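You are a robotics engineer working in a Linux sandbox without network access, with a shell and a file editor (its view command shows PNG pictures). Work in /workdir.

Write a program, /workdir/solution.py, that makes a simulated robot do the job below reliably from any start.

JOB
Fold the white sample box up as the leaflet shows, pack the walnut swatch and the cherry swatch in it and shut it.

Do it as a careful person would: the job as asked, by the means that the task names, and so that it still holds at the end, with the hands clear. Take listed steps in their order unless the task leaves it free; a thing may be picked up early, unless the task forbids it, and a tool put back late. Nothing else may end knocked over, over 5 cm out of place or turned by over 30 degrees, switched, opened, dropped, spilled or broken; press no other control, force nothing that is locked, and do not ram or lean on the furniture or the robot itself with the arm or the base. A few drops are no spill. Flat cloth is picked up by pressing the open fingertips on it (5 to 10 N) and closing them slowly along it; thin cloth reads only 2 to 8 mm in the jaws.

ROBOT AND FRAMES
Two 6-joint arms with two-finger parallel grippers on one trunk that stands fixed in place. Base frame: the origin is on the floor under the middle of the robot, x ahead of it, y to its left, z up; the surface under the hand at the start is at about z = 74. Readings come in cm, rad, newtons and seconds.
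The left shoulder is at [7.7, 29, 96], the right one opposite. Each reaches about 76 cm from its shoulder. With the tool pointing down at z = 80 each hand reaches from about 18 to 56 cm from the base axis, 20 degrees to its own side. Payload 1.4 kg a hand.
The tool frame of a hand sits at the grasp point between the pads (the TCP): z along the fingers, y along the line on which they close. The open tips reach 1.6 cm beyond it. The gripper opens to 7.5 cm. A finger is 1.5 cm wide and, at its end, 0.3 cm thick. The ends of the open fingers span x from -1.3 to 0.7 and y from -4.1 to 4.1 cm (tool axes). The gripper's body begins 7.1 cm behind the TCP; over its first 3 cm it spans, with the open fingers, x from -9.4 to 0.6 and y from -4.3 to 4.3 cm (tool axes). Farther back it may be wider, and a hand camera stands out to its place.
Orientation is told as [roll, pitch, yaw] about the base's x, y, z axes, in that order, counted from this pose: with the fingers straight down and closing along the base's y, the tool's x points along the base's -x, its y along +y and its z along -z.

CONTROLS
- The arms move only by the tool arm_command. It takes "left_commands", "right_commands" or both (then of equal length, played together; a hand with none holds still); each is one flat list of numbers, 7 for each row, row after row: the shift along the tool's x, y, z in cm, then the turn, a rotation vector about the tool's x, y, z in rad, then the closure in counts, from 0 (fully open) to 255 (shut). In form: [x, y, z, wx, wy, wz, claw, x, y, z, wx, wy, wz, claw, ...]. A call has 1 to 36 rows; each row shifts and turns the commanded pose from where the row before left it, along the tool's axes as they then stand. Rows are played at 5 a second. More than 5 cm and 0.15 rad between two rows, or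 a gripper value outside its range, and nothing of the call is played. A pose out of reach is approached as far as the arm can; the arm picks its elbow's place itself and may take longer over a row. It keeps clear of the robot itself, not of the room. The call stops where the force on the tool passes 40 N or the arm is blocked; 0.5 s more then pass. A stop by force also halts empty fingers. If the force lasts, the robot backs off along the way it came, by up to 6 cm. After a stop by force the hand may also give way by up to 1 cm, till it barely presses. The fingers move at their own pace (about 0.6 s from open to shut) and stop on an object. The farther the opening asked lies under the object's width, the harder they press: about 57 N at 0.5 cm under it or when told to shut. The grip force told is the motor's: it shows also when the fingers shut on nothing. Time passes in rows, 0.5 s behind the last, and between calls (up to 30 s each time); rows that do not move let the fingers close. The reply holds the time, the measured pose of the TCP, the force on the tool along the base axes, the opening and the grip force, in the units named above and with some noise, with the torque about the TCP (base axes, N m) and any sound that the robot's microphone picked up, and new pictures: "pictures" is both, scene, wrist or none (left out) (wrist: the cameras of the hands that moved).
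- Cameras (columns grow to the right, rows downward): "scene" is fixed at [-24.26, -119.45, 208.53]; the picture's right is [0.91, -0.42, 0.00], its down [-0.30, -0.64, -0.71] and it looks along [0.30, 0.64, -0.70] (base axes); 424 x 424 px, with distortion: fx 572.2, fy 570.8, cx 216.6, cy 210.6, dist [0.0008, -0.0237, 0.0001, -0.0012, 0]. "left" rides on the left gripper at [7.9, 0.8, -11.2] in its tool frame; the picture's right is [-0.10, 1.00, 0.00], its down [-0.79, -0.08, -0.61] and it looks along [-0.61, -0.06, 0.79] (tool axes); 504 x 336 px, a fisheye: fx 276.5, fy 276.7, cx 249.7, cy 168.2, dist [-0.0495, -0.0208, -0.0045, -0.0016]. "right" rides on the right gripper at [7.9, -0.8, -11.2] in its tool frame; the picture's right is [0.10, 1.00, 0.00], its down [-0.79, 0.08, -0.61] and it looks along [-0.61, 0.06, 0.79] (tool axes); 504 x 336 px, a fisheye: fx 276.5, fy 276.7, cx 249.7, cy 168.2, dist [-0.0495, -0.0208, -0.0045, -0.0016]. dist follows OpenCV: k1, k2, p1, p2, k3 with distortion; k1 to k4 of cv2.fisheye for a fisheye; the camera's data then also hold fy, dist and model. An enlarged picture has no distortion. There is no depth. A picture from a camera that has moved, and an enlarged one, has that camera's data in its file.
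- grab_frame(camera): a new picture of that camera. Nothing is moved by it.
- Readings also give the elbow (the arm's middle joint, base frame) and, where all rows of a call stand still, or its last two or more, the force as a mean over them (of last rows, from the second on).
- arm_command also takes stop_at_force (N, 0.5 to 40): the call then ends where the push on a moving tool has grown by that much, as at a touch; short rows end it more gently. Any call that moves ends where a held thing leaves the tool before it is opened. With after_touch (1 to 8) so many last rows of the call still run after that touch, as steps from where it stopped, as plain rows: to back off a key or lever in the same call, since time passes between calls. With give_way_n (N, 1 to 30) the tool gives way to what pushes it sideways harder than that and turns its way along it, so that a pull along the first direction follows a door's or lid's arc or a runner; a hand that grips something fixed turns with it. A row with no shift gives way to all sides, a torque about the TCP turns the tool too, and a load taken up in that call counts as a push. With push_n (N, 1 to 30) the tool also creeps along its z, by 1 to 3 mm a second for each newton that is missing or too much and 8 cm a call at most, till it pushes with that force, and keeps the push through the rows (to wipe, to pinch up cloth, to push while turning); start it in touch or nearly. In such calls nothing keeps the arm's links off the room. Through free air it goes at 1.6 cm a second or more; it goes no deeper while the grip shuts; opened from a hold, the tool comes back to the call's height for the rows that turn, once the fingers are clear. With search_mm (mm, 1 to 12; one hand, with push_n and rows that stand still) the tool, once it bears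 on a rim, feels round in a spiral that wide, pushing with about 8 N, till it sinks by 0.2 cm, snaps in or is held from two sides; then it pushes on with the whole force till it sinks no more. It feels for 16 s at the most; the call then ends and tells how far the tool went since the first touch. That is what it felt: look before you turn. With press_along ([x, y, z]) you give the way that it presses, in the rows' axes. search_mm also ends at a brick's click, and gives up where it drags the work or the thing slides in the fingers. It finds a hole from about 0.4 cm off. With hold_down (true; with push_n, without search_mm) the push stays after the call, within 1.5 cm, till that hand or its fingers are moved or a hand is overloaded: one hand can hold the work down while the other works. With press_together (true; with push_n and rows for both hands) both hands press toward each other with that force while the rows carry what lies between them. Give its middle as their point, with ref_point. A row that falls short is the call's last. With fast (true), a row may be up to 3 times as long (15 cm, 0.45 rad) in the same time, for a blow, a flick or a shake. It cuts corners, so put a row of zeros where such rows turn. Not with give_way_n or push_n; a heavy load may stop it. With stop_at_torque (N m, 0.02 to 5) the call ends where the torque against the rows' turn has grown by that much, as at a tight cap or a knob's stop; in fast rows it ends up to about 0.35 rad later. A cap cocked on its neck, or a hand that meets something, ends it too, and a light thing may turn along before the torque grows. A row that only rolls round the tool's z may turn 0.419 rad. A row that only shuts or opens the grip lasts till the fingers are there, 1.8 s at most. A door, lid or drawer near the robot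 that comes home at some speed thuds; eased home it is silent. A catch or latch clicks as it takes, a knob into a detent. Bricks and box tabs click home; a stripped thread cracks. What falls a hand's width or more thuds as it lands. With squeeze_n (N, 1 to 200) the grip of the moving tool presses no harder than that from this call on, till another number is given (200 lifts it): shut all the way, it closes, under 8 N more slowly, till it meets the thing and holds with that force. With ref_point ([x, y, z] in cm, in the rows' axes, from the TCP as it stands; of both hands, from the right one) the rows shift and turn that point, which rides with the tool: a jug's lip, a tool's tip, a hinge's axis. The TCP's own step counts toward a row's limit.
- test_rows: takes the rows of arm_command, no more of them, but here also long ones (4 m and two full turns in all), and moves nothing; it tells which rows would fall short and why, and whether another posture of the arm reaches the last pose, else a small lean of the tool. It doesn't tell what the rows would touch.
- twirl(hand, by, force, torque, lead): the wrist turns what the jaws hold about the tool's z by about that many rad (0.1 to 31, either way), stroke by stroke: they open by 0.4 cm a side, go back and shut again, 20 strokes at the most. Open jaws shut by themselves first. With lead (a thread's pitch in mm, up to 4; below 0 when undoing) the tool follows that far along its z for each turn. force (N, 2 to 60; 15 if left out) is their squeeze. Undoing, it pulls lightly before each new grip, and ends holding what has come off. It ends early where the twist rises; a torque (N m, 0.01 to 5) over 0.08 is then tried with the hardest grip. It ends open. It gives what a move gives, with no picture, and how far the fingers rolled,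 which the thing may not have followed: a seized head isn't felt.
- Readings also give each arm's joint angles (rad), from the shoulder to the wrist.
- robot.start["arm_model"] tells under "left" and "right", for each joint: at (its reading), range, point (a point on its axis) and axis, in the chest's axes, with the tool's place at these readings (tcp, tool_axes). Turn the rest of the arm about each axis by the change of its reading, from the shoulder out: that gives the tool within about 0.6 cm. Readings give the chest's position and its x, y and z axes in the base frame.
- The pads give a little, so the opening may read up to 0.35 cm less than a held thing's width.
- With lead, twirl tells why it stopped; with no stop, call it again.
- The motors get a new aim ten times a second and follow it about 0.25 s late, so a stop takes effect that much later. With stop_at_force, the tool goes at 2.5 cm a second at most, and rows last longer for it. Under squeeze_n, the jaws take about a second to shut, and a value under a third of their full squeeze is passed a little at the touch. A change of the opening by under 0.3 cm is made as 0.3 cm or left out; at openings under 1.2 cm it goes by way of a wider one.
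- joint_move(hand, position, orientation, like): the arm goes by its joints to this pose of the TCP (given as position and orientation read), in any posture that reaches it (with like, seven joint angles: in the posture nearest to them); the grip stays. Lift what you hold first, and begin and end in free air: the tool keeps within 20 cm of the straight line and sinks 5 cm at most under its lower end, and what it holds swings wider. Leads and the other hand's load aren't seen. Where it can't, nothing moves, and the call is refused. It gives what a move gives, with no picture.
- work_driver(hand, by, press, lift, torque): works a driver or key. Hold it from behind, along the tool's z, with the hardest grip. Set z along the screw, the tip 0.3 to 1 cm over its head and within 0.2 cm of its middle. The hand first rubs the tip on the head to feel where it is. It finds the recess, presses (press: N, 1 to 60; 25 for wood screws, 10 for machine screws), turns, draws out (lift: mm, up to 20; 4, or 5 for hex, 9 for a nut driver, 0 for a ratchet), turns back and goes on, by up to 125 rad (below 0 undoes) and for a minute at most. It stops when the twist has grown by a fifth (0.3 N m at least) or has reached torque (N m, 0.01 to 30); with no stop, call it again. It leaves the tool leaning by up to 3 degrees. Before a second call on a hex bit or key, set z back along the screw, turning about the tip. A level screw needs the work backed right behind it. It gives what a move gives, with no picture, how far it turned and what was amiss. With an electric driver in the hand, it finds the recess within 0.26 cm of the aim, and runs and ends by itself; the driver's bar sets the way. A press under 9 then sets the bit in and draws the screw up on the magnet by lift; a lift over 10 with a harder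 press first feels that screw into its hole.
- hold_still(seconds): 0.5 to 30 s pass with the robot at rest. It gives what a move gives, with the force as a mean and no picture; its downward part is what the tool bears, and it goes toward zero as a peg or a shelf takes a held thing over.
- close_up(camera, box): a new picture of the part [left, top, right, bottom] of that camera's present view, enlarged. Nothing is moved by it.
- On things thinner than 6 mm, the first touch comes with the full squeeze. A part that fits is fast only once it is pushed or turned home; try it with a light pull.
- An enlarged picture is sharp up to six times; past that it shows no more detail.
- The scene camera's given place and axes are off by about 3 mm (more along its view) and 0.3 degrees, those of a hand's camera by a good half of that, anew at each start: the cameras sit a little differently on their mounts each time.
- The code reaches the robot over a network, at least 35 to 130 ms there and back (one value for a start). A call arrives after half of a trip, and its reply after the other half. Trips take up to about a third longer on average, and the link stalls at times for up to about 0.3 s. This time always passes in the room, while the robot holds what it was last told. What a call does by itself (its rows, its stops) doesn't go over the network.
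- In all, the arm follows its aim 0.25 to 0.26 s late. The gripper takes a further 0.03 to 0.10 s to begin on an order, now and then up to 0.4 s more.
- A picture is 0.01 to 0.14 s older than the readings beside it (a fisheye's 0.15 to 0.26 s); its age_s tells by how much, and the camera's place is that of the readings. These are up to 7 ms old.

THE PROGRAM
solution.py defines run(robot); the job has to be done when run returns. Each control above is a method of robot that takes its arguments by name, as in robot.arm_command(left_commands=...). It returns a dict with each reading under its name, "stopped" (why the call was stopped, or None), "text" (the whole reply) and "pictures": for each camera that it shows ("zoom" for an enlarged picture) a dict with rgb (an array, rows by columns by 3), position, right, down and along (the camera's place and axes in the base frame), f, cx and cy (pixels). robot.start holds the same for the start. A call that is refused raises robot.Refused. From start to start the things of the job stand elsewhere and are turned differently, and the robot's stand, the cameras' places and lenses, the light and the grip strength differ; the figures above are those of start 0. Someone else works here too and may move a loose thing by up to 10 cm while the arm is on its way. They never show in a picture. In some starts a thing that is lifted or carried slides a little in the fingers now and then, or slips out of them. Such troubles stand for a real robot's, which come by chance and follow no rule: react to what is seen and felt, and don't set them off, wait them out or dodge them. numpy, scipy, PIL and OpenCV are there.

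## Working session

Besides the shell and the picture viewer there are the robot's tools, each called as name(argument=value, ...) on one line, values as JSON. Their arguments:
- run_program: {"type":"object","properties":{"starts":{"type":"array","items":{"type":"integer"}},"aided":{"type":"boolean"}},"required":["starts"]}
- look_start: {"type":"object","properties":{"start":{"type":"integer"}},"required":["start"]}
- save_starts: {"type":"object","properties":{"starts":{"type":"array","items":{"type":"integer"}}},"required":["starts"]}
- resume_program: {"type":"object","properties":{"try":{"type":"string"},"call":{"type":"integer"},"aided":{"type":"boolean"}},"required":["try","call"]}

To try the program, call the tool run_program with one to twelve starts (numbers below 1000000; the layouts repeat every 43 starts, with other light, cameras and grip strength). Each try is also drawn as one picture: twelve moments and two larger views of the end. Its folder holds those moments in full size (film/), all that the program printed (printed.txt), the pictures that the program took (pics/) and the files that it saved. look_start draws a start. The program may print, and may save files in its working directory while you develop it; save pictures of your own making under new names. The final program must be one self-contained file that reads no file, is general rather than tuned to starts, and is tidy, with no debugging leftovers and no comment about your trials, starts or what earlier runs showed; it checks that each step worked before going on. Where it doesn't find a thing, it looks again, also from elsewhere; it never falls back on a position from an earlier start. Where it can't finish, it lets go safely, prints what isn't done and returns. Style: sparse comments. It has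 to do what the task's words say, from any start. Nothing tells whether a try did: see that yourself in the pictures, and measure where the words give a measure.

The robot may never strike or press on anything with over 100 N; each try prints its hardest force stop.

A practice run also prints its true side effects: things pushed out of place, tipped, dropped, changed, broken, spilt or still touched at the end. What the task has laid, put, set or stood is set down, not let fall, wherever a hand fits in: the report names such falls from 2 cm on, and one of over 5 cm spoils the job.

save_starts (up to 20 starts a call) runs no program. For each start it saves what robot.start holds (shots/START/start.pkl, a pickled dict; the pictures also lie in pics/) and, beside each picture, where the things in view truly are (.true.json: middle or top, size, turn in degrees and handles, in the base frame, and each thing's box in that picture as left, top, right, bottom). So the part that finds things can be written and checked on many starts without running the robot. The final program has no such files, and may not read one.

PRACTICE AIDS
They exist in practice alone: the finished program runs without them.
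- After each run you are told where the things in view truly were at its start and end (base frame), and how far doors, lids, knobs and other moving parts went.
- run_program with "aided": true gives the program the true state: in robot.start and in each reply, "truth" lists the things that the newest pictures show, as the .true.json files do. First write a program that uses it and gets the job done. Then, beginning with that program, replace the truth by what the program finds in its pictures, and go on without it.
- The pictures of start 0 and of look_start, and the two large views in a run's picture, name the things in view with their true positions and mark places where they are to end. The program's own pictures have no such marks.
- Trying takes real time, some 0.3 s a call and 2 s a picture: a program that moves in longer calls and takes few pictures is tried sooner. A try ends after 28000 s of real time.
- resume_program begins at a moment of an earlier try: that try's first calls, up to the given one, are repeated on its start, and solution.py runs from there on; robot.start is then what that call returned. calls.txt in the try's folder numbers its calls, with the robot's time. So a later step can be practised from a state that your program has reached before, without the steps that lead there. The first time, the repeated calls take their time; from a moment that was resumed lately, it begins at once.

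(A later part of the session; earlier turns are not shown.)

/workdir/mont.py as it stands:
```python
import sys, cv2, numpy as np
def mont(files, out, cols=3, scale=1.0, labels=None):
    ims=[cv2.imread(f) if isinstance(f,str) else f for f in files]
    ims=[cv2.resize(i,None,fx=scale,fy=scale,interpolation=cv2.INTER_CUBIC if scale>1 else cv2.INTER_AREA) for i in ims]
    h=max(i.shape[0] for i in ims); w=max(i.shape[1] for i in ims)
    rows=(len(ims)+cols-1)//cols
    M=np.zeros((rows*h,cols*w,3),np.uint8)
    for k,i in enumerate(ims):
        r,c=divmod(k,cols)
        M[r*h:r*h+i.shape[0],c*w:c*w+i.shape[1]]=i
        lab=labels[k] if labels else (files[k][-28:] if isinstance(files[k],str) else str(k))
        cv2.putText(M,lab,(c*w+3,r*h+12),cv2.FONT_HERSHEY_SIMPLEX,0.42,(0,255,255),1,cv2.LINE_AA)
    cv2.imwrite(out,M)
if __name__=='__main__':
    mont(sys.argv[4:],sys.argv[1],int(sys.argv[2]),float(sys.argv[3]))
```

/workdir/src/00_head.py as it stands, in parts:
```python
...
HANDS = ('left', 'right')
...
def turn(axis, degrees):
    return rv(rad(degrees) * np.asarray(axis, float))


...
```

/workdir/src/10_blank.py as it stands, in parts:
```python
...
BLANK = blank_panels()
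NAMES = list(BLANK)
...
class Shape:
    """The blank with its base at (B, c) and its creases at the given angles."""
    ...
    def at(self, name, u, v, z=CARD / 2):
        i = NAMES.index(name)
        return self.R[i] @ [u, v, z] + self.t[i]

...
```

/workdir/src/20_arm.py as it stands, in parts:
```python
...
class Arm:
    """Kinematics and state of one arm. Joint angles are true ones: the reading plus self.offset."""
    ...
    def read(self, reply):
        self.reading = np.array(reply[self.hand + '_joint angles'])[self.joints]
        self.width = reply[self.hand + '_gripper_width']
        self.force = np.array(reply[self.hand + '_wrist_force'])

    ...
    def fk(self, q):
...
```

```bash
cd /workdir && cat dev/dbg.py dev/x0.py dev/x2.py dev/e15.py dev/env.py dev/dry.py mk.sh lg.sh
```

```text
import pickle, os, sys, time
np.set_printoptions(precision=2, suppress=True, linewidth=170)
SHORT = {'left side': 'near side', 'right side': 'far side', 'left front ear': 'near front ear', 'right front ear': 'far front ear',
         'left back ear': 'near back ear', 'right back ear': 'far back ear', 'front wall': 'front', 'wall top': 'top', 'inner wall': 'inner',
         'back wall': 'back', 'lid': 'lid', 'lid flap': 'tuck', 'left lid wing': 'near wing', 'right lid wing': 'far wing'}
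ABBR = {n: ''.join(w[0] for w in n.split()).upper() if ' ' in n else n for n in NAMES}
def truth(rep): return {t['name'].replace('white sample box ', ''): t for t in rep.get('truth', [])}
def true_angles(rep): return {SHORT[n]: t['now'] for n, t in truth(rep).items() if n in SHORT}
class Counted:
    def __init__(s, robot, n=0): s.r = robot; s.n = n; s.start = robot.start; s.Refused = robot.Refused
    def __getattr__(s, k):
        f = getattr(s.r, k)
        def g(*a, **kw):
            s.n += 1; rep = f(*a, **kw)
            if k == 'arm_command':
                odd = [l for l in rep['text'].split('\n') if not l.startswith(('time_s', 'left_', 'right_', 'chest', 'left joints', 'right joints', 'stops so far'))]
                if odd: log('   !!', ' | '.join(odd)[:300])
            return rep
        return g
def log(*a):
    with open('log.txt', 'a') as f: print(*a, file=f)
def local(c, p): s = c.box.shape(); return s.R[0].T @ (p - s.t[0])
def st(c, tag='', arm=None, point=TIP):
    t = truth(c.reply).get('white sample box'); T = true_angles(c.reply)
    a = ' '.join('%s=%.0f' % (ABBR[k], T[k]) for k in NAMES if k in T and abs(T[k]) > 1.5)
    s = ''
    if arm: s = '%s %s w%.2f F%s' % (arm.hand[0], local(c, arm.where(point)).round(1), arm.width, np.round(c.box.shape().R[0].T @ arm.force).astype(int))
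    log('#%d' % c.robot.n, tag, s, a, t and (*t['centre'], t['yaw'], t['tilt']))
def cheat(c, angles=True):
    """Take the box state from the truth."""
    T = truth(c.reply); t = T['white sample box']
    c.box.x[:2] = t['centre'][:2]
    if abs(deg(c.box.x[5]) - t['yaw']) > 0.6: c.box.x[5] = rad(t['yaw'])
    if angles:
        for k, v in true_angles(c.reply).items(): c.box.x[6 + NAMES.index(k)] = rad(v)
def draw(c, view, name=None):
    im = view.rgb[..., ::-1].copy(); shape = c.box.shape()
    idx, face, P, uv, n = view.across(shape, *shape.seen(view.eye))
    good = dict(zip(*view.matched)) if hasattr(view, 'matched') else {}
    for i, p in zip(idx, uv): cv2.circle(im, tuple(int(v * 16) for v in p), 14, (0, 200, 0) if good.get(i) else (0, 0, 255), -1, cv2.LINE_AA, 4)
    if name: cv2.imwrite(name, im)
    return im
def keep(c, name):
    r = c.robot; c.robot = None; c.n = r.n
    pickle.dump(c.__dict__ | {'arms': {h: a.__dict__ for h, a in c.arms.items()}, 'box': {k: v for k, v in c.box.__dict__.items() if k != 'arms'}}, open('state_%d.pkl' % r.n, 'wb'))
    c.robot = r; log('KEEP', name, 'call', r.n)
def restore(path, robot=None, cls=None):
    d = pickle.load(open(path, 'rb')); cls = cls or Cell
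    c = cls.__new__(cls); c.__dict__.update(d); c.arms = {}
    for h, v in d['arms'].items(): a = Arm.__new__(Arm); a.__dict__.update(v); c.arms[h] = a
    c.box = Tracker.__new__(Tracker); c.box.__dict__.update(d['box']); c.box.arms = c.arms
    if robot: c.robot = Counted(robot, d['n']); c.take(robot.start)
    return c
def side_shot(c, P, r=8):
    pic = c.scene; M = np.array([pic['right'], pic['down'], pic['along']]); q = M @ (P - pic['position'])
    u, v, w = pic['f'] * q[0] / q[2] + pic['cx'], pic['f'] * q[1] / q[2] + pic['cy'], r * pic['f'] / q[2]
    c.robot.close_up(camera='scene', box=[int(max(0, u - w)), int(max(0, v - w)), int(min(424, u + w)), int(min(424, v + w))])
def begin(robot, cls=None):
    c = (cls or Cell)(Counted(robot)); c.scene = {k: v for k, v in robot.start['pictures']['scene'].items() if k != 'rgb'}
    cheat(c); return c
def park(c, arm):
    c.travel(arm, arm.ik(np.array([28, 46 * arm.side, 92.]), down(0)))
def calibrate(c):
    S = c.box.shape()
    for h in HANDS:
        arm = c.arms[h]; park(c, c.other(arm))
        for u, v, z, yaw, lean, to in ((2, 4, 16, 0, 15, 0), (-2, -4, 10, -90, 20, -90), (-6, 6, 8, 50, 25, 0), (0, 2, 12, -45, 0, 0)):
            s = arm.side
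            q = arm.ik(S.at('base', u, v * s, z), down(yaw * s, lean, to * s))
            if arm.margin(q) < 0.05 or c.room(arm, q, None, c.other_balls(arm)) < 1: log('skip'); continue
            c.travel(arm, q, wait=2); t = time.time(); sh = c.look(arm)
            log(h, '%.2f' % sh, c.box.x[:3], deg(c.box.x[5]).round(2), deg(arm.offset), '%.1fs' % (time.time() - t))
def reach(arm, steps, q=None):
    """steps: (tool point, world point, R, loads, width)"""
    path = []
    for point, at, R, loads, width in steps:
        q = arm.ik(at - R @ point, R, q)
        if q is None: raise Trouble('no ik')
        aim = arm.loaded(q, loads) if loads else q
        if arm.margin(aim) < 0.02: log('margin', arm.margin(aim), aim)
        path.append((aim, width))
    return path
DRY = 'dry' in os.getcwd()
def solve(arm, steps, q=None):
    path, poses = [], []
    for point, at, R, loads, width in steps:
        q = arm.ik(at - R @ point, R, q)
        if q is None: return None
        path.append((arm.loaded(q, loads) if loads else q, width)); poses.append(q)
    return path, poses
def merit(c, arm, steps, other=None, skip=None):
    r = solve(arm, steps)
    if r is None: return -99
    S = c.box.shape(); best = 9
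    for (aim, w), q in zip(*r):
        best = min(best, 10 * arm.margin(aim), 10 * arm.margin(q), c.room(arm, aim, w, other), c.room(arm, q, w, other))
        if skip is not None: best = min(best, S.gap(arm.balls(q, w), skip) + 0.5)
    return best
class Grip:
    """Hand across a crease: finger A on the parent, B outside."""
    def __init__(s, c, arm, name, along, body, pitch):
        s.c, s.arm, s.name, s.along, s.body, s.pitch = c, arm, name, along, body, pitch; s.frame()
    def frame(s):
        i = NAMES.index(s.name); sh = s.c.box.shape(); Rp, tp = sh.R[PARENT[i]], sh.t[PARENT[i]]
        s.X = Rp @ (CREASE[i] * np.abs(WAY[i]) + s.along * np.abs(HINGE[i]) + CARD / 2 * Z) + tp
        s.d, s.h = Rp @ WAY[i], Rp @ HINGE[i]
        b = s.h * s.body; s.R0 = turn(cross(b, Z), s.pitch) @ down(deg(np.arctan2(b[1], b[0]))); s.s = np.sign(-s.d @ s.R0[:, 1])
        s.low = np.array([0.55 * np.sign(-s.R0[2, 0]) * (abs(s.pitch) > 3), 0, 0])
    def A(s, w): return TIP + s.low + [0, s.s * w / 2, 0]
    def R(s, roll): return turn(s.h, roll) @ s.R0
    def step(s, at, roll, w, loads=0, cmd=None): return (s.A(w), at, s.R(roll), loads, w if cmd is None else cmd)
    def show(s, tag):
        arm = s.arm; R = arm.fk(arm.q)[1]; M = np.array(s.c.reply[arm.hand + '_moment']) @ s.h
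        st(s.c, '%s roll %.0f g%.0f M%.2f' % (tag, deg(np.arcsin(-s.s * R[2, 1])), s.c.reply[arm.hand + '_grip_force'], M), arm, s.A(arm.width))
def pick(c, name, alongs, hands=HANDS, roll=35):
    out = []
    for h in hands:
        for body in (1, -1):
            for pitch in (0, -15, 15, -28, 28):
                for along in alongs:
                    g = Grip(c, c.arms[h], name, along, body, pitch); at = g.X - 3 * g.d
                    m = merit(c, g.arm, [g.step(at + 5 * Z, 0, OPEN), g.step(at, -3, OPEN, [(at, -25 * Z)]), g.step(at, roll / 2, 6), g.step(at, roll, 4, [(at, -25 * Z)])])
                    out.append((min(m, 1.2) - abs(pitch) / 40 - abs(along - np.mean(alongs)) / 50, m, g))
    out.sort(key=lambda t: -t[0]); _, m, g = out[0]
    log('pick', name, g.arm.hand, g.body, g.pitch, g.along, '%.2f' % m); return g
def over(g, L, top=30, P=25, S=25, end=1.3):
    c, arm = g.c, g.arm; g.frame(); th = rad(c.box.angle(g.name))
    a = min(OPEN - L * np.cos(th) - CARD * np.sin(th), L - 0.5)
    at = g.X - a * g.d + CARD / 2 * Z
    q = reach(arm, [g.step(at + 1.0 * g.d + (L + 1.5) * Z, 0, OPEN)])[0][0]
    c.travel(arm, q, OPEN); c.settle(arm, q)
    path = reach(arm, [g.step(at + 1.0 * g.d + 0.9 * Z, 0, OPEN), g.step(at + 0.7 * Z, 2, OPEN)], q)
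    c.play({arm: path}, pace=2.5, wait=1); c.settle(arm, path[-1][0]); g.show('in')
    c.play({arm: reach(arm, [g.step(at, 2, OPEN), g.step(at, 4, OPEN, [(at, -P * Z)])], q)}, pace=1.5); g.show('down')
    at = arm.where(g.A(OPEN)); at[2] = g.X[2] + CARD / 2
    w1 = a / np.cos(rad(top)) + 0.5
    for part in ([(np.interp(f, [0, 1], [4, top]), np.interp(f, [0, 1], [OPEN, w1])) for f in np.linspace(0, 1, 6)[1:]], [(top, w) for w in np.linspace(w1, end, 7)[1:]]):
        c.play({arm: reach(arm, [g.step(at, r, w, [(at, -P * Z)]) for r, w in part], q)}, pace=3, wait=1, squeeze_n=S); g.show('close')
    return at, q
def release(g, at, q, L, top=30):
    c, arm = g.c, g.arm
    c.play({arm: reach(arm, [g.step(at, top, max(4, min(OPEN, arm.width + 1.5)), [(at, -10 * Z)]), g.step(at, top - 10, OPEN, [(at, -3 * Z)]), g.step(at + Z, 10, OPEN), g.step(at + (L + 2) * Z, 0, OPEN)], q)}, pace=3, wait=2, squeeze_n=200); g.show('free')
LEN = {'side': 4.72, 'wing': 3.9, 'tuck': 3.87, 'front ear': 5.82, 'back ear': 5.48}
def length(name): return next(v for k, v in LEN.items() if name.endswith(k))
def bite(g, a=1.2, S=10, P=14, B=4, top=40, pace=4, look=True, fast=False):
    c, arm = g.c, g.arm; L = length(g.name); g.frame(); th = rad(c.box.angle(g.name))
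    a = min(a, OPEN - L * np.cos(th) - 0.7); w = min(OPEN, a + L * np.cos(th) + 0.9); high = (L * np.sin(th) + 1.5) * Z
    q = reach(arm, [g.step(g.X - a * g.d + high, -2.5, w)])[0][0]
    c.travel(arm, q, w, wait=2)
    if look: c.box.may_have_moved(0.3, 1); log('look %.2f' % c.look(arm)); g.frame()
    at = g.X - a * g.d + CARD / 2 * Z
    q = reach(arm, [g.step(at + 0.8 * Z, -2.5, w)], q)[0][0]
    c.play({arm: [(q, w)]}, wait=1); c.settle(arm, q)
    loads = lambda at, w, b: [(at, -P * Z), (at + w * g.d, -b * Z)]
    c.play({arm: reach(arm, [g.step(at, -2.5, w), g.step(at, -2.5, w, loads(at, w, B))], q)}, pace=2); g.show('down')
    c.grip(arm, 0, wait=1, squeeze_n=S); g.show('shut')
    w0 = arm.width + 0.1; at = arm.where(g.A(w0)); at[2] = g.X[2] + CARD / 2
    a0 = (g.X - at) @ g.d; hgt = L * np.sin(th); steps = []
    for phi in np.linspace(0, top, 6)[1:]:
        psi = np.arcsin(min(0.9, (hgt + a0 * np.sin(rad(phi))) / L)); w = min(w0, a0 * np.cos(rad(phi)) + L * np.cos(psi))
        steps.append(g.step(at, phi, w, [(at, -(P + 4) * Z), (at + w * g.d, 4 * Z)], 0))
    c.play({arm: reach(arm, steps, q)}, pace=pace); g.show('up')
    release(g, at, q, L * np.sin(rad(0.55 * true_angles(c.reply).get(g.name, 90))), top)
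    c.box.expect(g.name, true_angles(c.reply).get(g.name, 20), 2)
def bite(g, S=30, P=14, B=4, top=40, end=0.4, look=True, lead=0.6):
    c, arm = g.c, g.arm; L = length(g.name); g.frame(); th = rad(c.box.angle(g.name))
    a = min(2.6, OPEN - L * np.cos(th) - 0.5); w = min(OPEN, a + L * np.cos(th) + 0.5); high = (L * np.sin(th) + 1.5) * Z
    q = reach(arm, [g.step(g.X - a * g.d + high, -2.5, w)])[0][0]
    c.travel(arm, q, w, wait=2)
    if look: c.box.may_have_moved(0.3, 1); log('look %.2f' % c.look(arm)); g.frame()
    at = lambda a: g.X - a * g.d + CARD / 2 * Z
    q = reach(arm, [g.step(at(a) + 0.8 * Z, -2.5, w)], q)[0][0]
    c.play({arm: [(q, w)]}, wait=1); c.settle(arm, q)
    loads = lambda at, w, b: [(at, -P * Z), (at + w * g.d, -b * Z)]
    c.play({arm: reach(arm, [g.step(at(a), -2.5, w), g.step(at(a), -2.5, w, loads(at(a), w, B))], q)}, pace=2); g.show('down')
    a1 = a - lead; w1 = a1 + L * np.cos(th); hgt = L * np.sin(th)
    steps = [g.step(at(a), -2.5, w - 0.5, loads(at(a), w, B))] + [g.step(at(a1), -2.5, w1, loads(at(a1), w1, B))] * 2
    for f in np.linspace(0, 1, 7)[1:]:
        phi = f * top; a0 = a1 + f * (end - a1)
        psi = np.arcsin(min(0.9, (hgt + a0 * np.sin(rad(phi))) / L)); w = a0 * np.cos(rad(phi)) + L * np.cos(psi)
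        steps.append(g.step(at(a0), phi, w, [(at(a0), -(P + 4) * Z), (at(a0) + w * g.d, 4 * Z)]))
    c.play({arm: reach(arm, steps, q)}, pace=5, squeeze_n=S); g.show('up')
    release(g, at(end), q, L * np.sin(rad(0.55 * true_angles(c.reply).get(g.name, 90))), top)
    c.box.expect(g.name, true_angles(c.reply).get(g.name, 20), 2)
def slow(g, a=1.5, S=14, P=18, B=4, top=36, step=4, mode=0):
    c, arm = g.c, g.arm; L = length(g.name); g.frame(); th = rad(c.box.angle(g.name))
    w = min(OPEN, a + L * np.cos(th) + 0.8); high = (L * np.sin(th) + 1.5) * Z
    q = reach(arm, [g.step(g.X - a * g.d + high, -2.5, w)])[0][0]
    c.travel(arm, q, w, wait=2)
    c.box.may_have_moved(0.3, 1); log('look %.2f' % c.look(arm)); g.frame()
    at = g.X - a * g.d + CARD / 2 * Z
    q = reach(arm, [g.step(at + 0.8 * Z, -2.5, w)], q)[0][0]
    c.play({arm: [(q, w)]}, wait=1); c.settle(arm, q)
    loads = lambda at, w, b: [(at, -P * Z), (at + w * g.d, -b * Z)]
    c.play({arm: reach(arm, [g.step(at, -2.5, w), g.step(at, -2.5, w, loads(at, w, B))], q)}, pace=2); g.show('down')
    c.grip(arm, 0, wait=1, squeeze_n=S); g.show('shut')
    w0 = arm.width + 0.1; at = arm.where(g.A(w0)); at[2] = g.X[2] + CARD / 2
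    a0 = (g.X - at) @ g.d; hgt = L * np.sin(th)
    for phi in np.arange(0, top + 1, step):
        psi = np.arcsin(min(0.9, (hgt + a0 * np.sin(rad(phi))) / L)); w = min(w0, a0 * np.cos(rad(phi)) + L * np.cos(psi))
        c.play({arm: reach(arm, [g.step(at, phi, w, [(at, -(P + 4) * Z), (at + w * g.d, 4 * Z)], 0 if mode == 0 else arm.width - 0.4)], q)}, pace=4)
        t = true_angles(c.reply).get(g.name, -9); R = arm.fk(arm.q)[1]; A, Bp = arm.where(g.A(arm.width)), arm.where(g.A(-arm.width))
        log('  %2d roll %.1f th %.1f w %.2f g %.1f M %.2f Fz %.0f Fd %.0f a %.2f zA %.2f zB %.2f edge %.2f' % (phi, deg(np.arcsin(-g.s * R[2, 1])), t, arm.width, c.reply[arm.hand + '_grip_force'], np.array(c.reply[arm.hand + '_moment']) @ g.h, arm.force[2], arm.force @ g.d, (g.X - A) @ g.d, A[2] - c.table, Bp[2] - c.table, L * np.sin(rad(t))))
        if phi > 10 and t < 0.5 * phi: break
    release(g, at, q, L * np.sin(rad(0.55 * true_angles(c.reply).get(g.name, 90))), phi)
    c.box.expect(g.name, true_angles(c.reply).get(g.name, 20), 2)
def cycle(g, goal, top=40, hold=0):
    c, arm = g.c, g.arm; L = length(g.name); th0 = c.box.angle(g.name); th = rad(th0); g.frame()
    out, hgt = L * np.cos(th) + CARD / 2 * np.sin(th), L * np.sin(th)
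    kind = 0 if th0 < 8 else 1 if th0 < 31 else 2
    P, P1 = ((21, 13), (17, 13), (16, 15))[kind]
    a = (0.6, min(2.7, OPEN - out - 0.45), min(OPEN - out - 0.1, L - 0.5))[kind]
    w = min(OPEN, a + out + 0.8); gap = max(0, 0.9 - (w - a - out)); r0 = -2.5 if kind < 2 else 2
    q = reach(arm, [g.step(g.X - (a - gap) * g.d + (hgt + 1.5) * Z, r0, w)])[0][0]
    c.travel(arm, q, w, wait=1)
    c.box.may_have_moved(0.4, 1); sh = c.look(arm); g.frame(); log('look %.2f' % sh, 'angle %.1f' % c.box.angle(g.name))
    assert sh > 0.6 or DRY
    at = g.X - a * g.d + CARD / 2 * Z
    path = reach(arm, [g.step(at + gap * g.d + 0.9 * Z, r0, w), g.step(at + 0.7 * Z, r0, w)], q); q = path[-1][0]
    c.play({arm: path}, pace=3); c.settle(arm, q)
    c.play({arm: reach(arm, [g.step(at, r0, w), g.step(at, r0, w, [(at, -P * Z), (at + w * g.d, -(4, 2, 0)[kind] * Z)])], q)}, pace=2)
    if kind < 2: c.grip(arm, 0, wait=1, squeeze_n=(17, 10)[kind]); g.show('shut')
    w0 = arm.width + 0.1; at = arm.where(g.A(arm.width)); at[2] = g.X[2] + CARD / 2
    a = (g.X - at) @ g.d; steps = []
    if kind == 2: top = min(top, 33)
    for f in np.linspace(0, 1, 6)[1:]:
        phi = rad(r0 + f * (top - r0)); psi = np.arcsin(min(0.85, (hgt + a * np.sin(phi)) / L)); w = min(w0, a * np.cos(phi) + L * np.cos(psi))
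        if kind == 2: w = max(OPEN + f * (a / np.cos(rad(top)) + 0.5 - OPEN), (w - 0.15) * (psi < 1))
        steps.append(g.step(at, deg(phi), w, [(at, -(np.interp(f, [0.3, 1], [P, P1]) + 3) * Z), (at + w * g.d, 3 * Z)], 0 if kind < 2 else w))
    if kind == 2:
        end = a * np.sin(rad(188 - goal)) / np.sin(rad(188 - goal + top))
        steps += [g.step(at, top, x, [(at, -(P1 + 3) * Z), (at + x * g.d, 3 * Z)]) for x in np.linspace(w, end, 6)[1:]]
    c.play({arm: reach(arm, steps, q)}, pace=3, wait=hold if kind == 2 else 0, **({'squeeze_n': 25} if kind == 2 else {})); g.show('up')
    assert not c.reply['stopped']
    peak = true_angles(c.reply).get(g.name, 90)
    release(g, at, q, L * np.sin(rad(min(90, 0.6 * peak))), top)
    c.box.expect(g.name, true_angles(c.reply).get(g.name, 20), 2)
def run(robot):
    c = restore('/workdir/runs/016_start11/state_12.pkl', robot)
    park(c, c.arms['right'])
    for name, alongs, top in (('far side', (0, 3, 6), 42), ('near side', (-3, 0, 3), 36)):
        g = pick(c, name, alongs, ['left'], top - 3)
        for k in range(6):
            cycle(g, 143, top, hold=15)
            if c.box.angle(name) > 76: break
    keep(c, 'sides')
import glob, json
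for f in sorted(glob.glob('/workdir/src/[0-8]*.py')) + ['/workdir/dev/dbg.py']: exec(compile(open(f).read(), f, 'exec'))
from mont import mont
def loadpic(png):
    d=json.load(open(png[:-4]+'.json')); d={k:(np.array(v) if isinstance(v,list) else v) for k,v in d.items()}
    d['rgb']=cv2.imread(png)[...,::-1].copy(); return d
# kinematic dry run of solution.py:  python3 - START|RUNDIR/state.pkl < dev/dry.py
import sys, os, runpy, pickle, json, glob, numpy as np
os.makedirs('/tmp/dry', exist_ok=True); os.chdir('/tmp/dry')
if os.path.exists('log.txt'): os.remove('log.txt')
G = runpy.run_path('/workdir/solution.py'); globals().update({k: G[k] for k in ('Arm', 'rv', 'down', 'Rotation', 'read_pose', 'restore')})
class Fake:
    class Refused(Exception): pass
    def __init__(s, arg):
        if arg.isdigit():
            s.start = pickle.load(open(f'/workdir/shots/{arg}/start.pkl', 'rb'))
            d = json.load(open(glob.glob(f'/workdir/shots/{arg}/pics/*scene.true.json')[0])); s.start['truth'] = d if isinstance(d, list) else d['things']
            s.arms = {h: Arm(s.start, h) for h in ('left', 'right')}
        else:
            c = restore('/workdir/runs/' + arg); s.start = c.reply; s.arms = c.arms
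        s.rep = dict(s.start); s.pose = {h: a.aim_pose for h, a in s.arms.items()}; s.q = {h: a.aim for h, a in s.arms.items()}
    def arm_command(s, **k):
        s.rep = dict(s.rep, stopped=None, text='')
        for h, a in s.arms.items():
            rows = np.reshape(k.get(h + '_commands', []), (-1, 7)); p, R = s.pose[h]
            assert len(rows) <= 36
            for r in rows:
                assert np.linalg.norm(r[:3]) <= 5 and np.linalg.norm(r[3:6]) <= 0.15 and 0 <= r[6] <= 255, r
                p, R = p + R @ r[:3], R @ rv(r[3:6]); s.q[h] = a.ik(p, R, s.q[h])
                if a.margin(s.q[h] + a.offset) < 0: s.rep['text'] = 'LIMIT %s %s' % (h, s.q[h].round(2))
                s.rep[h + '_gripper_width'] = 7.5 * (1 - r[6] / 255)
            s.pose[h] = p, R; j = np.zeros(7); j[a.joints] = s.q[h]
            s.rep[h + '_joint angles'] = j; s.rep[h + '_position'] = p; s.rep[h + '_orientation'] = Rotation.from_matrix(R @ down()).as_euler('xyz')
        s.rep['text'] = s.rep['text'] or 'time_s'
        return s.rep
    def joint_move(s, **k): return s.rep
    def hold_still(s, **k): return s.rep
    def close_up(s, camera, box):
        p, R = s.pose.get(camera, s.pose['left'])
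        return {'pictures': {'zoom': dict(rgb=np.full((504, 504, 3), 99, np.uint8), f=117., cx=252, cy=252, position=p + R @ [7.9, 0, -11.2], right=R @ [0, 1, 0], down=R @ [-.79, 0, -.613], along=R @ [-.613, 0, .79])}}
try: G['run'](Fake(sys.argv[1]))
finally:
    L = open('log.txt').read().split('\n') if os.path.exists('log.txt') else []
    print(len(L), 'lines;', *[l for l in L if 'LIMIT' in l or 'margin' in l][:8], sep='\n')
cat src/[0-8]*.py dev/dbg.py "$@" > solution.py
cat $(ls -d runs/* | tail -1)/log.txt | sed "s/, 74.1//"
```

View /workdir/start0/pics/000_scene.png

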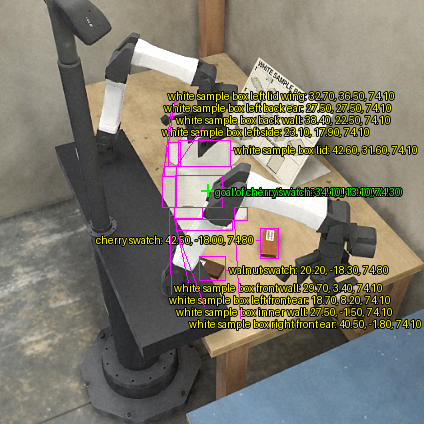

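```bash
cd /workdir && ls view | head -80; ls runs; cat shots/5/pics/000_scene.true.json | head -c 2500
```

```text
a.png
b.png
003_start4
004_start8
005_start8
006_start8
007_start8
008_start11
009_start11
010_start11
011_start11
012_start11
013_start11
014_start11
015_start11
015_start8
016_start11
017_start11
018_start11
019_start11
020_start11
021_start11
022_start11
023_start11
024_start11
025_start11
026_start11
027_start11
028_start11
029_start11
030_start11
031_start11
032_start11
{"time_s": 0.0, "things": [{"name": "white sample box", "centre": [35.5, 24.1, 74.1], "size": [19.3, 16.3, 0.3], "yaw": 38.0, "tilt": 0, "foot_top_z": [74.0, 74.3], "box": [183, 165, 286, 240]}, {"name": "walnut swatch", "centre": [24.6, -10.4, 74.8], "size": [11.0, 4.8, 1.7], "yaw": 90.0, "tilt": 0, "foot_top_z": [74.0, 75.7], "box": [310, 100, 342, 133]}, {"name": "white sample box inside", "top": [35.4, 24.2, 74.3], "size": [16.6, 12.6], "yaw": 38.0}, {"name": "cherry swatch", "centre": [38.0, -14.0, 74.8], "size": [11.0, 4.8, 1.7], "yaw": -125.0, "tilt": 0, "foot_top_z": [74.0, 75.7], "box": [284, 77, 301, 98]}, {"name": "white sample box left front ear", "centre": [32.5, 8.2, 74.1], "handles": [[34.7, 7.0, 74.1]], "moves": "turns", "axis": [-0.79, -0.61, 0.0], "pivot": [30.7, 10.5, 74.1], "now": -0.0, "shut_open": [90.0, 0.0], "box": [262, 145, 284, 166]}, {"name": "white sample box back wall", "centre": [29.1, 32.4, 74.1], "moves": "turns", "axis": [0.79, 0.61, 0.0], "pivot": [30.5, 30.5, 74.1], "now": -0.0, "shut_open": [90.0, 0.0], "box": [198, 222, 293, 259]}, {"name": "white sample box left back ear", "centre": [19.6, 25.1, 74.1], "handles": [[19.1, 27.2, 74.1]], "moves": "turns", "axis": [0.79, 0.61, 0.0], "pivot": [21.1, 22.9, 74.1], "now": 0.0, "shut_open": [90.0, 0.0], "box":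 [287, 217, 311, 242]}, {"name": "white sample box left side", "centre": [26.0, 16.7, 74.1], "moves": "turns", "axis": [-0.61, 0.79, 0.0], "pivot": [27.8, 18.2, 74.1], "now": 0.0, "shut_open": [90.0, 0.0], "box": [265, 163, 306, 221]}, {"name": "white sample box lid", "centre": [23.0, 40.3, 74.1], "moves": "turns", "axis": [0.79, 0.61, 0.0], "pivot": [27.6, 34.3, 74.1], "now": -0.0, "shut_open": [90.0, 0.0], "box": [203, 241, 315, 330]}, {"name": "white sample box right back ear", "centre": [38.6, 39.7, 74.1], "handles": [[37.1, 41.0, 74.1]], "moves": "turns", "axis": [0.79, 0.61, 0.0], "pivot": [40.3, 37.6, 74.1], "now": 0.0, "shut_open": [90.0, 0.0], "box": [176, 238, 201, 264]}, {"name": "white sample box left lid wing", "centre": [14.1, 33.9, 74.1], "handles": [[12.4, 33.9, 74.1]], "moves": "turns", "axis": [-0.61, 0.79, 0.0], "pivot": [15.7, 34.7, 74.1], "now": 0.0, "shut_open": [90.0, 0.0], "box": [292, 244, 307, 266]}, {"name": "white sample box right side", "centre": [45.0, 31.4, 74.1], "moves": "turns", "axis": [0.61, -0.79, 0.0], "pivot": [43.1, 30.0, 74.1], "now": 0.0, "shut_open": [90.0, 0.0], "box": [163, 181, 197, 243]}, {"name": "white sample box inner wall
```

```bash
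cd /workdir && python3 - <<'E'
exec(open('dev/env.py').read())
ims=[]
for s in range(40):
    T={}
    for f in sorted(glob.glob(f'shots/{s}/pics/*.true.json')):
        for t in json.load(open(f))['things']: T.setdefault(t['name'],t)
    im=np.full((300,240,3),255,np.uint8); k=2.4
    P=lambda x,y:(int(140-k*y*0.9),int(290-k*x*0.9*1.0))
    P=lambda x,y:(int(130-1.9*y),int(200-1.9*x))
    b=T.get('white sample box')
    if b:
        S=Shape(turn(Z,b['yaw']),np.array([*b['centre'][:2],74]),np.zeros(len(NAMES)))
        for n in NAMES:
            for sh in BLANK[n][3]:
                cv2.polylines(im,[np.array([P(*S.at(n,u,v)[:2]) for u,v in sh])],True,(150,150,150))
    for n,t in T.items():
        if 'box' in n and n!='white sample box' and not 'leaflet' in n: continue
        if n=='white sample box' or 'centre' not in t or 'size' not in t: continue
        R=turn(Z,t['yaw']); h=np.array(t['size'])/2
        pts=[np.array(t['centre'])+R@[a*h[0],b_*h[1],0] for a,b_ in((1,1),(1,-1),(-1,-1),(-1,1))]
        cv2.polylines(im,[np.array([P(*p[:2]) for p in pts])],True,(0,0,200) if 'cherry' in n else (0,60,90) if 'walnut' in n else (200,0,0))
    for y in (29,-29): cv2.circle(im,P(7.7,y),3,(0,0,0),-1); cv2.circle(im,P(7.7,y),int(1.9*49),(0,200,0),1)
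    cv2.line(im,P(17.3,45),P(17.3,-45),(0,0,0))
    cv2.putText(im,str(s),(3,15),0,0.5,(0,0,0))
    ims.append(im[:205])
    if s<3: print([n for n in T if 'box' not in n or 'leaf' in n])
rows=[np.hstack(ims[i:i+7]+[np.full_like(ims[0],255)]*(7-len(ims[i:i+7]))) for i in range(0,40,7)]
cv2.imwrite('view/a.png',np.vstack(rows))
E
```

```text
['walnut swatch', 'cherry swatch']
['walnut swatch', 'cherry swatch']
['walnut swatch', 'cherry swatch']
```

View /workdir/view/a.png

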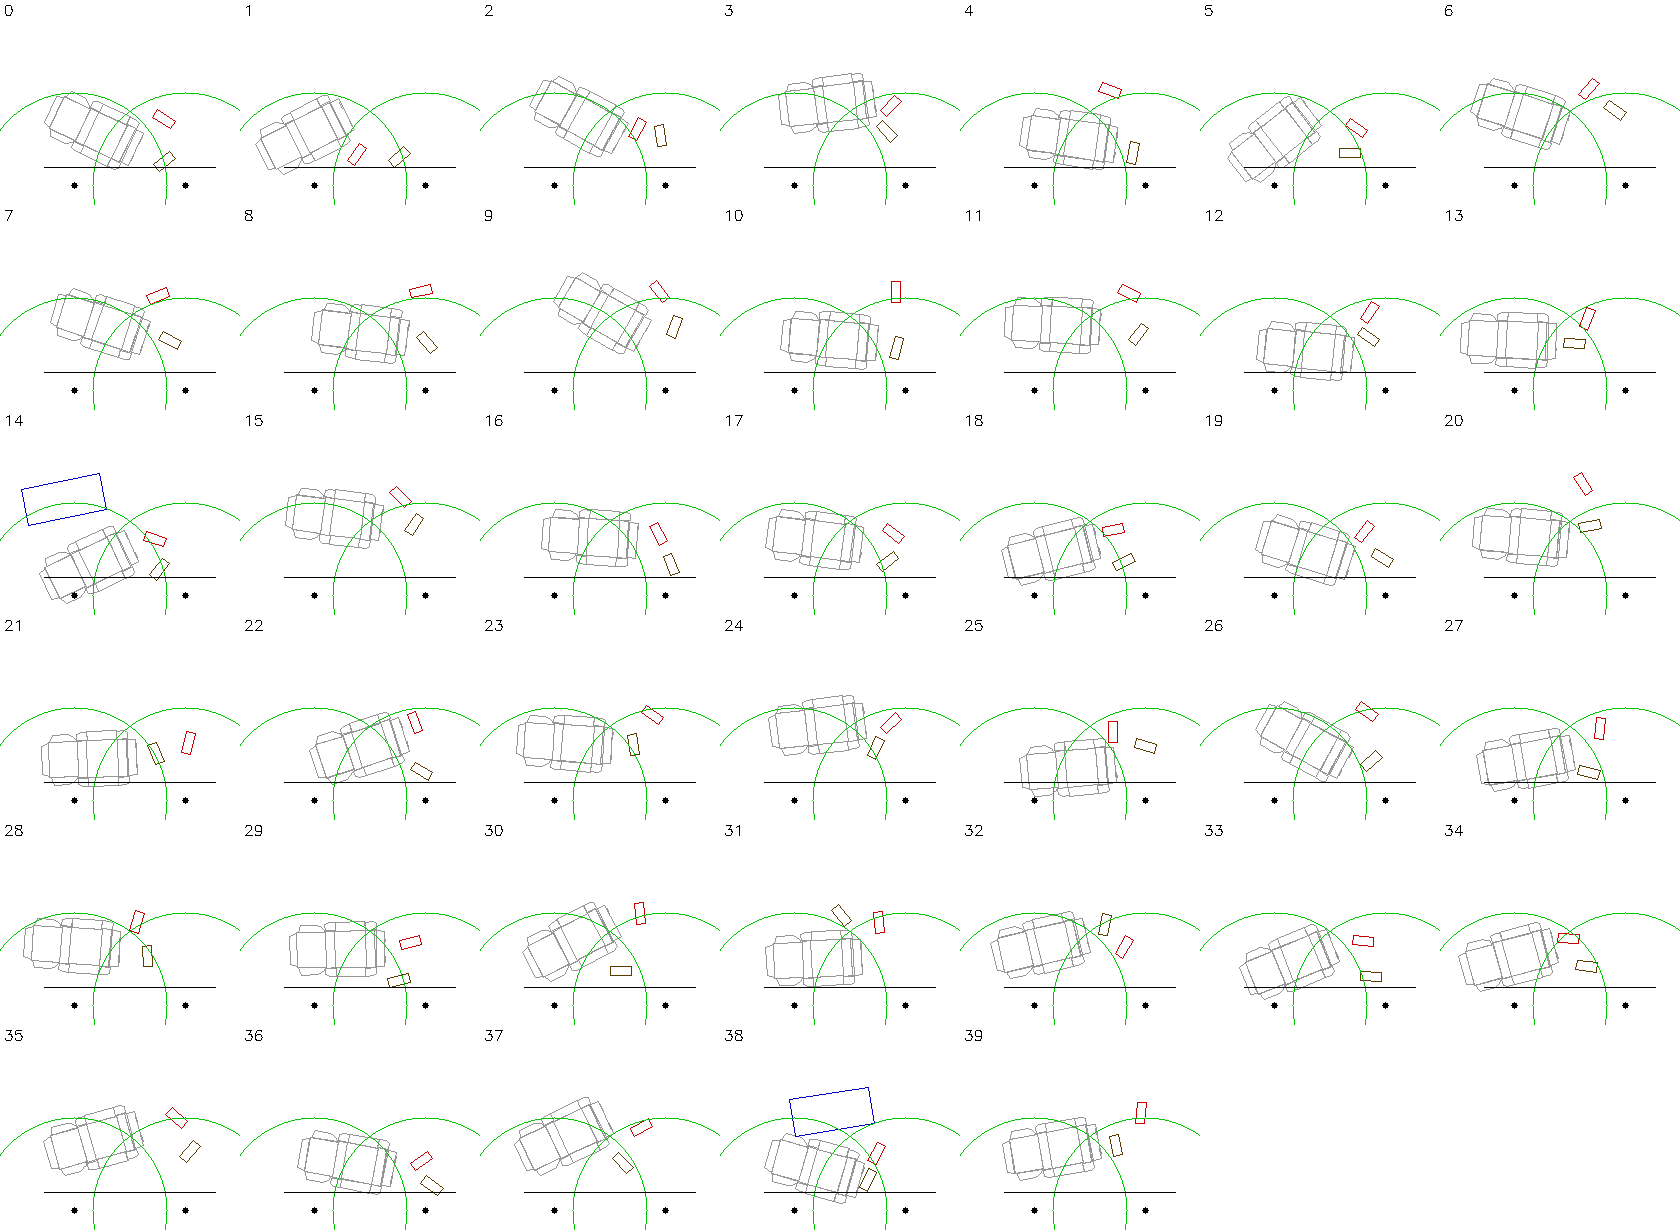

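```bash
cd /workdir
python3 - <<'E'
exec(open('dev/env.py').read())
np.set_printoptions(precision=3,suppress=True)
for s in (11,5):
  st0=pickle.load(open(f'shots/{s}/start.pkl','rb'))
  for h in HANDS:
    a=Arm(st0,h); q=np.array([0,0.3,1.5,0.2,np.pi/2,0])
    p,R,pts,ax=a.fk(q)
    print(s,h,'range',a.range.round(2).tolist()); print(np.hstack([pts,ax])); print(p,R.T)
    if s==5: break
E
```

```text
11 left range [[-2.58, 3.02], [-1.54, 2.06], [0.03, 3.05], [-1.54, 1.54], [0.03, 3.11], [-2.06, 2.06]]
[[  6.01   30.01   91.9     0.      0.     -1.   ]
 [  8.011  30.012  95.99    0.      1.      0.   ]
 [ 15.814  30.009 121.214   0.      1.      0.   ]
 [ 41.035  30.009 121.489   0.      1.      0.   ]
 [ 49.413  30.011 122.      0.416  -0.      0.909]
 [ 50.975  30.005 116.944  -0.909   0.      0.416]]
[ 61.057  30.006 107.488] [[-0.416 -0.    -0.909]
 [ 0.     1.    -0.   ]
 [ 0.909 -0.    -0.416]]
11 right range [[-2.58, 3.02], [-1.54, 2.06], [0.03, 3.05], [-1.54, 1.54], [0.03, 3.11], [-2.06, 2.06]]
[[  6.01  -29.99   91.9     0.      0.      1.   ]
 [  8.014 -29.988  95.99    0.      1.      0.   ]
 [ 15.815 -29.99  121.214   0.      1.     -0.   ]
 [ 41.037 -29.988 121.487   0.      1.      0.   ]
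 [ 49.407 -29.988 122.001  -0.416  -0.     -0.909]
 [ 50.975 -29.982 116.935   0.909   0.     -0.416]]
[ 61.054 -29.985 107.484] [[-0.416 -0.    -0.909]
 [-0.     1.     0.   ]
 [ 0.909  0.    -0.416]]
5 left range [[-2.58, 3.02], [-1.54, 2.06], [0.03, 3.05], [-1.54, 1.54], [0.03, 3.11], [-2.06, 2.06]]
[[  5.998  30.012  91.9     0.      0.     -1.   ]
 [  8.001  30.008  95.99   -0.      1.      0.   ]
 [ 15.799  30.011 121.214  -0.      1.     -0.   ]
 [ 41.021  30.018 121.491  -0.      1.     -0.   ]
 [ 49.391  30.026 122.01    0.416   0.      0.909]
 [ 50.96   30.023 116.942  -0.909  -0.      0.416]]
[ 61.043  30.035 107.496] [[-0.416 -0.    -0.909]
 [-0.     1.     0.   ]
 [ 0.909  0.    -0.416]]
```

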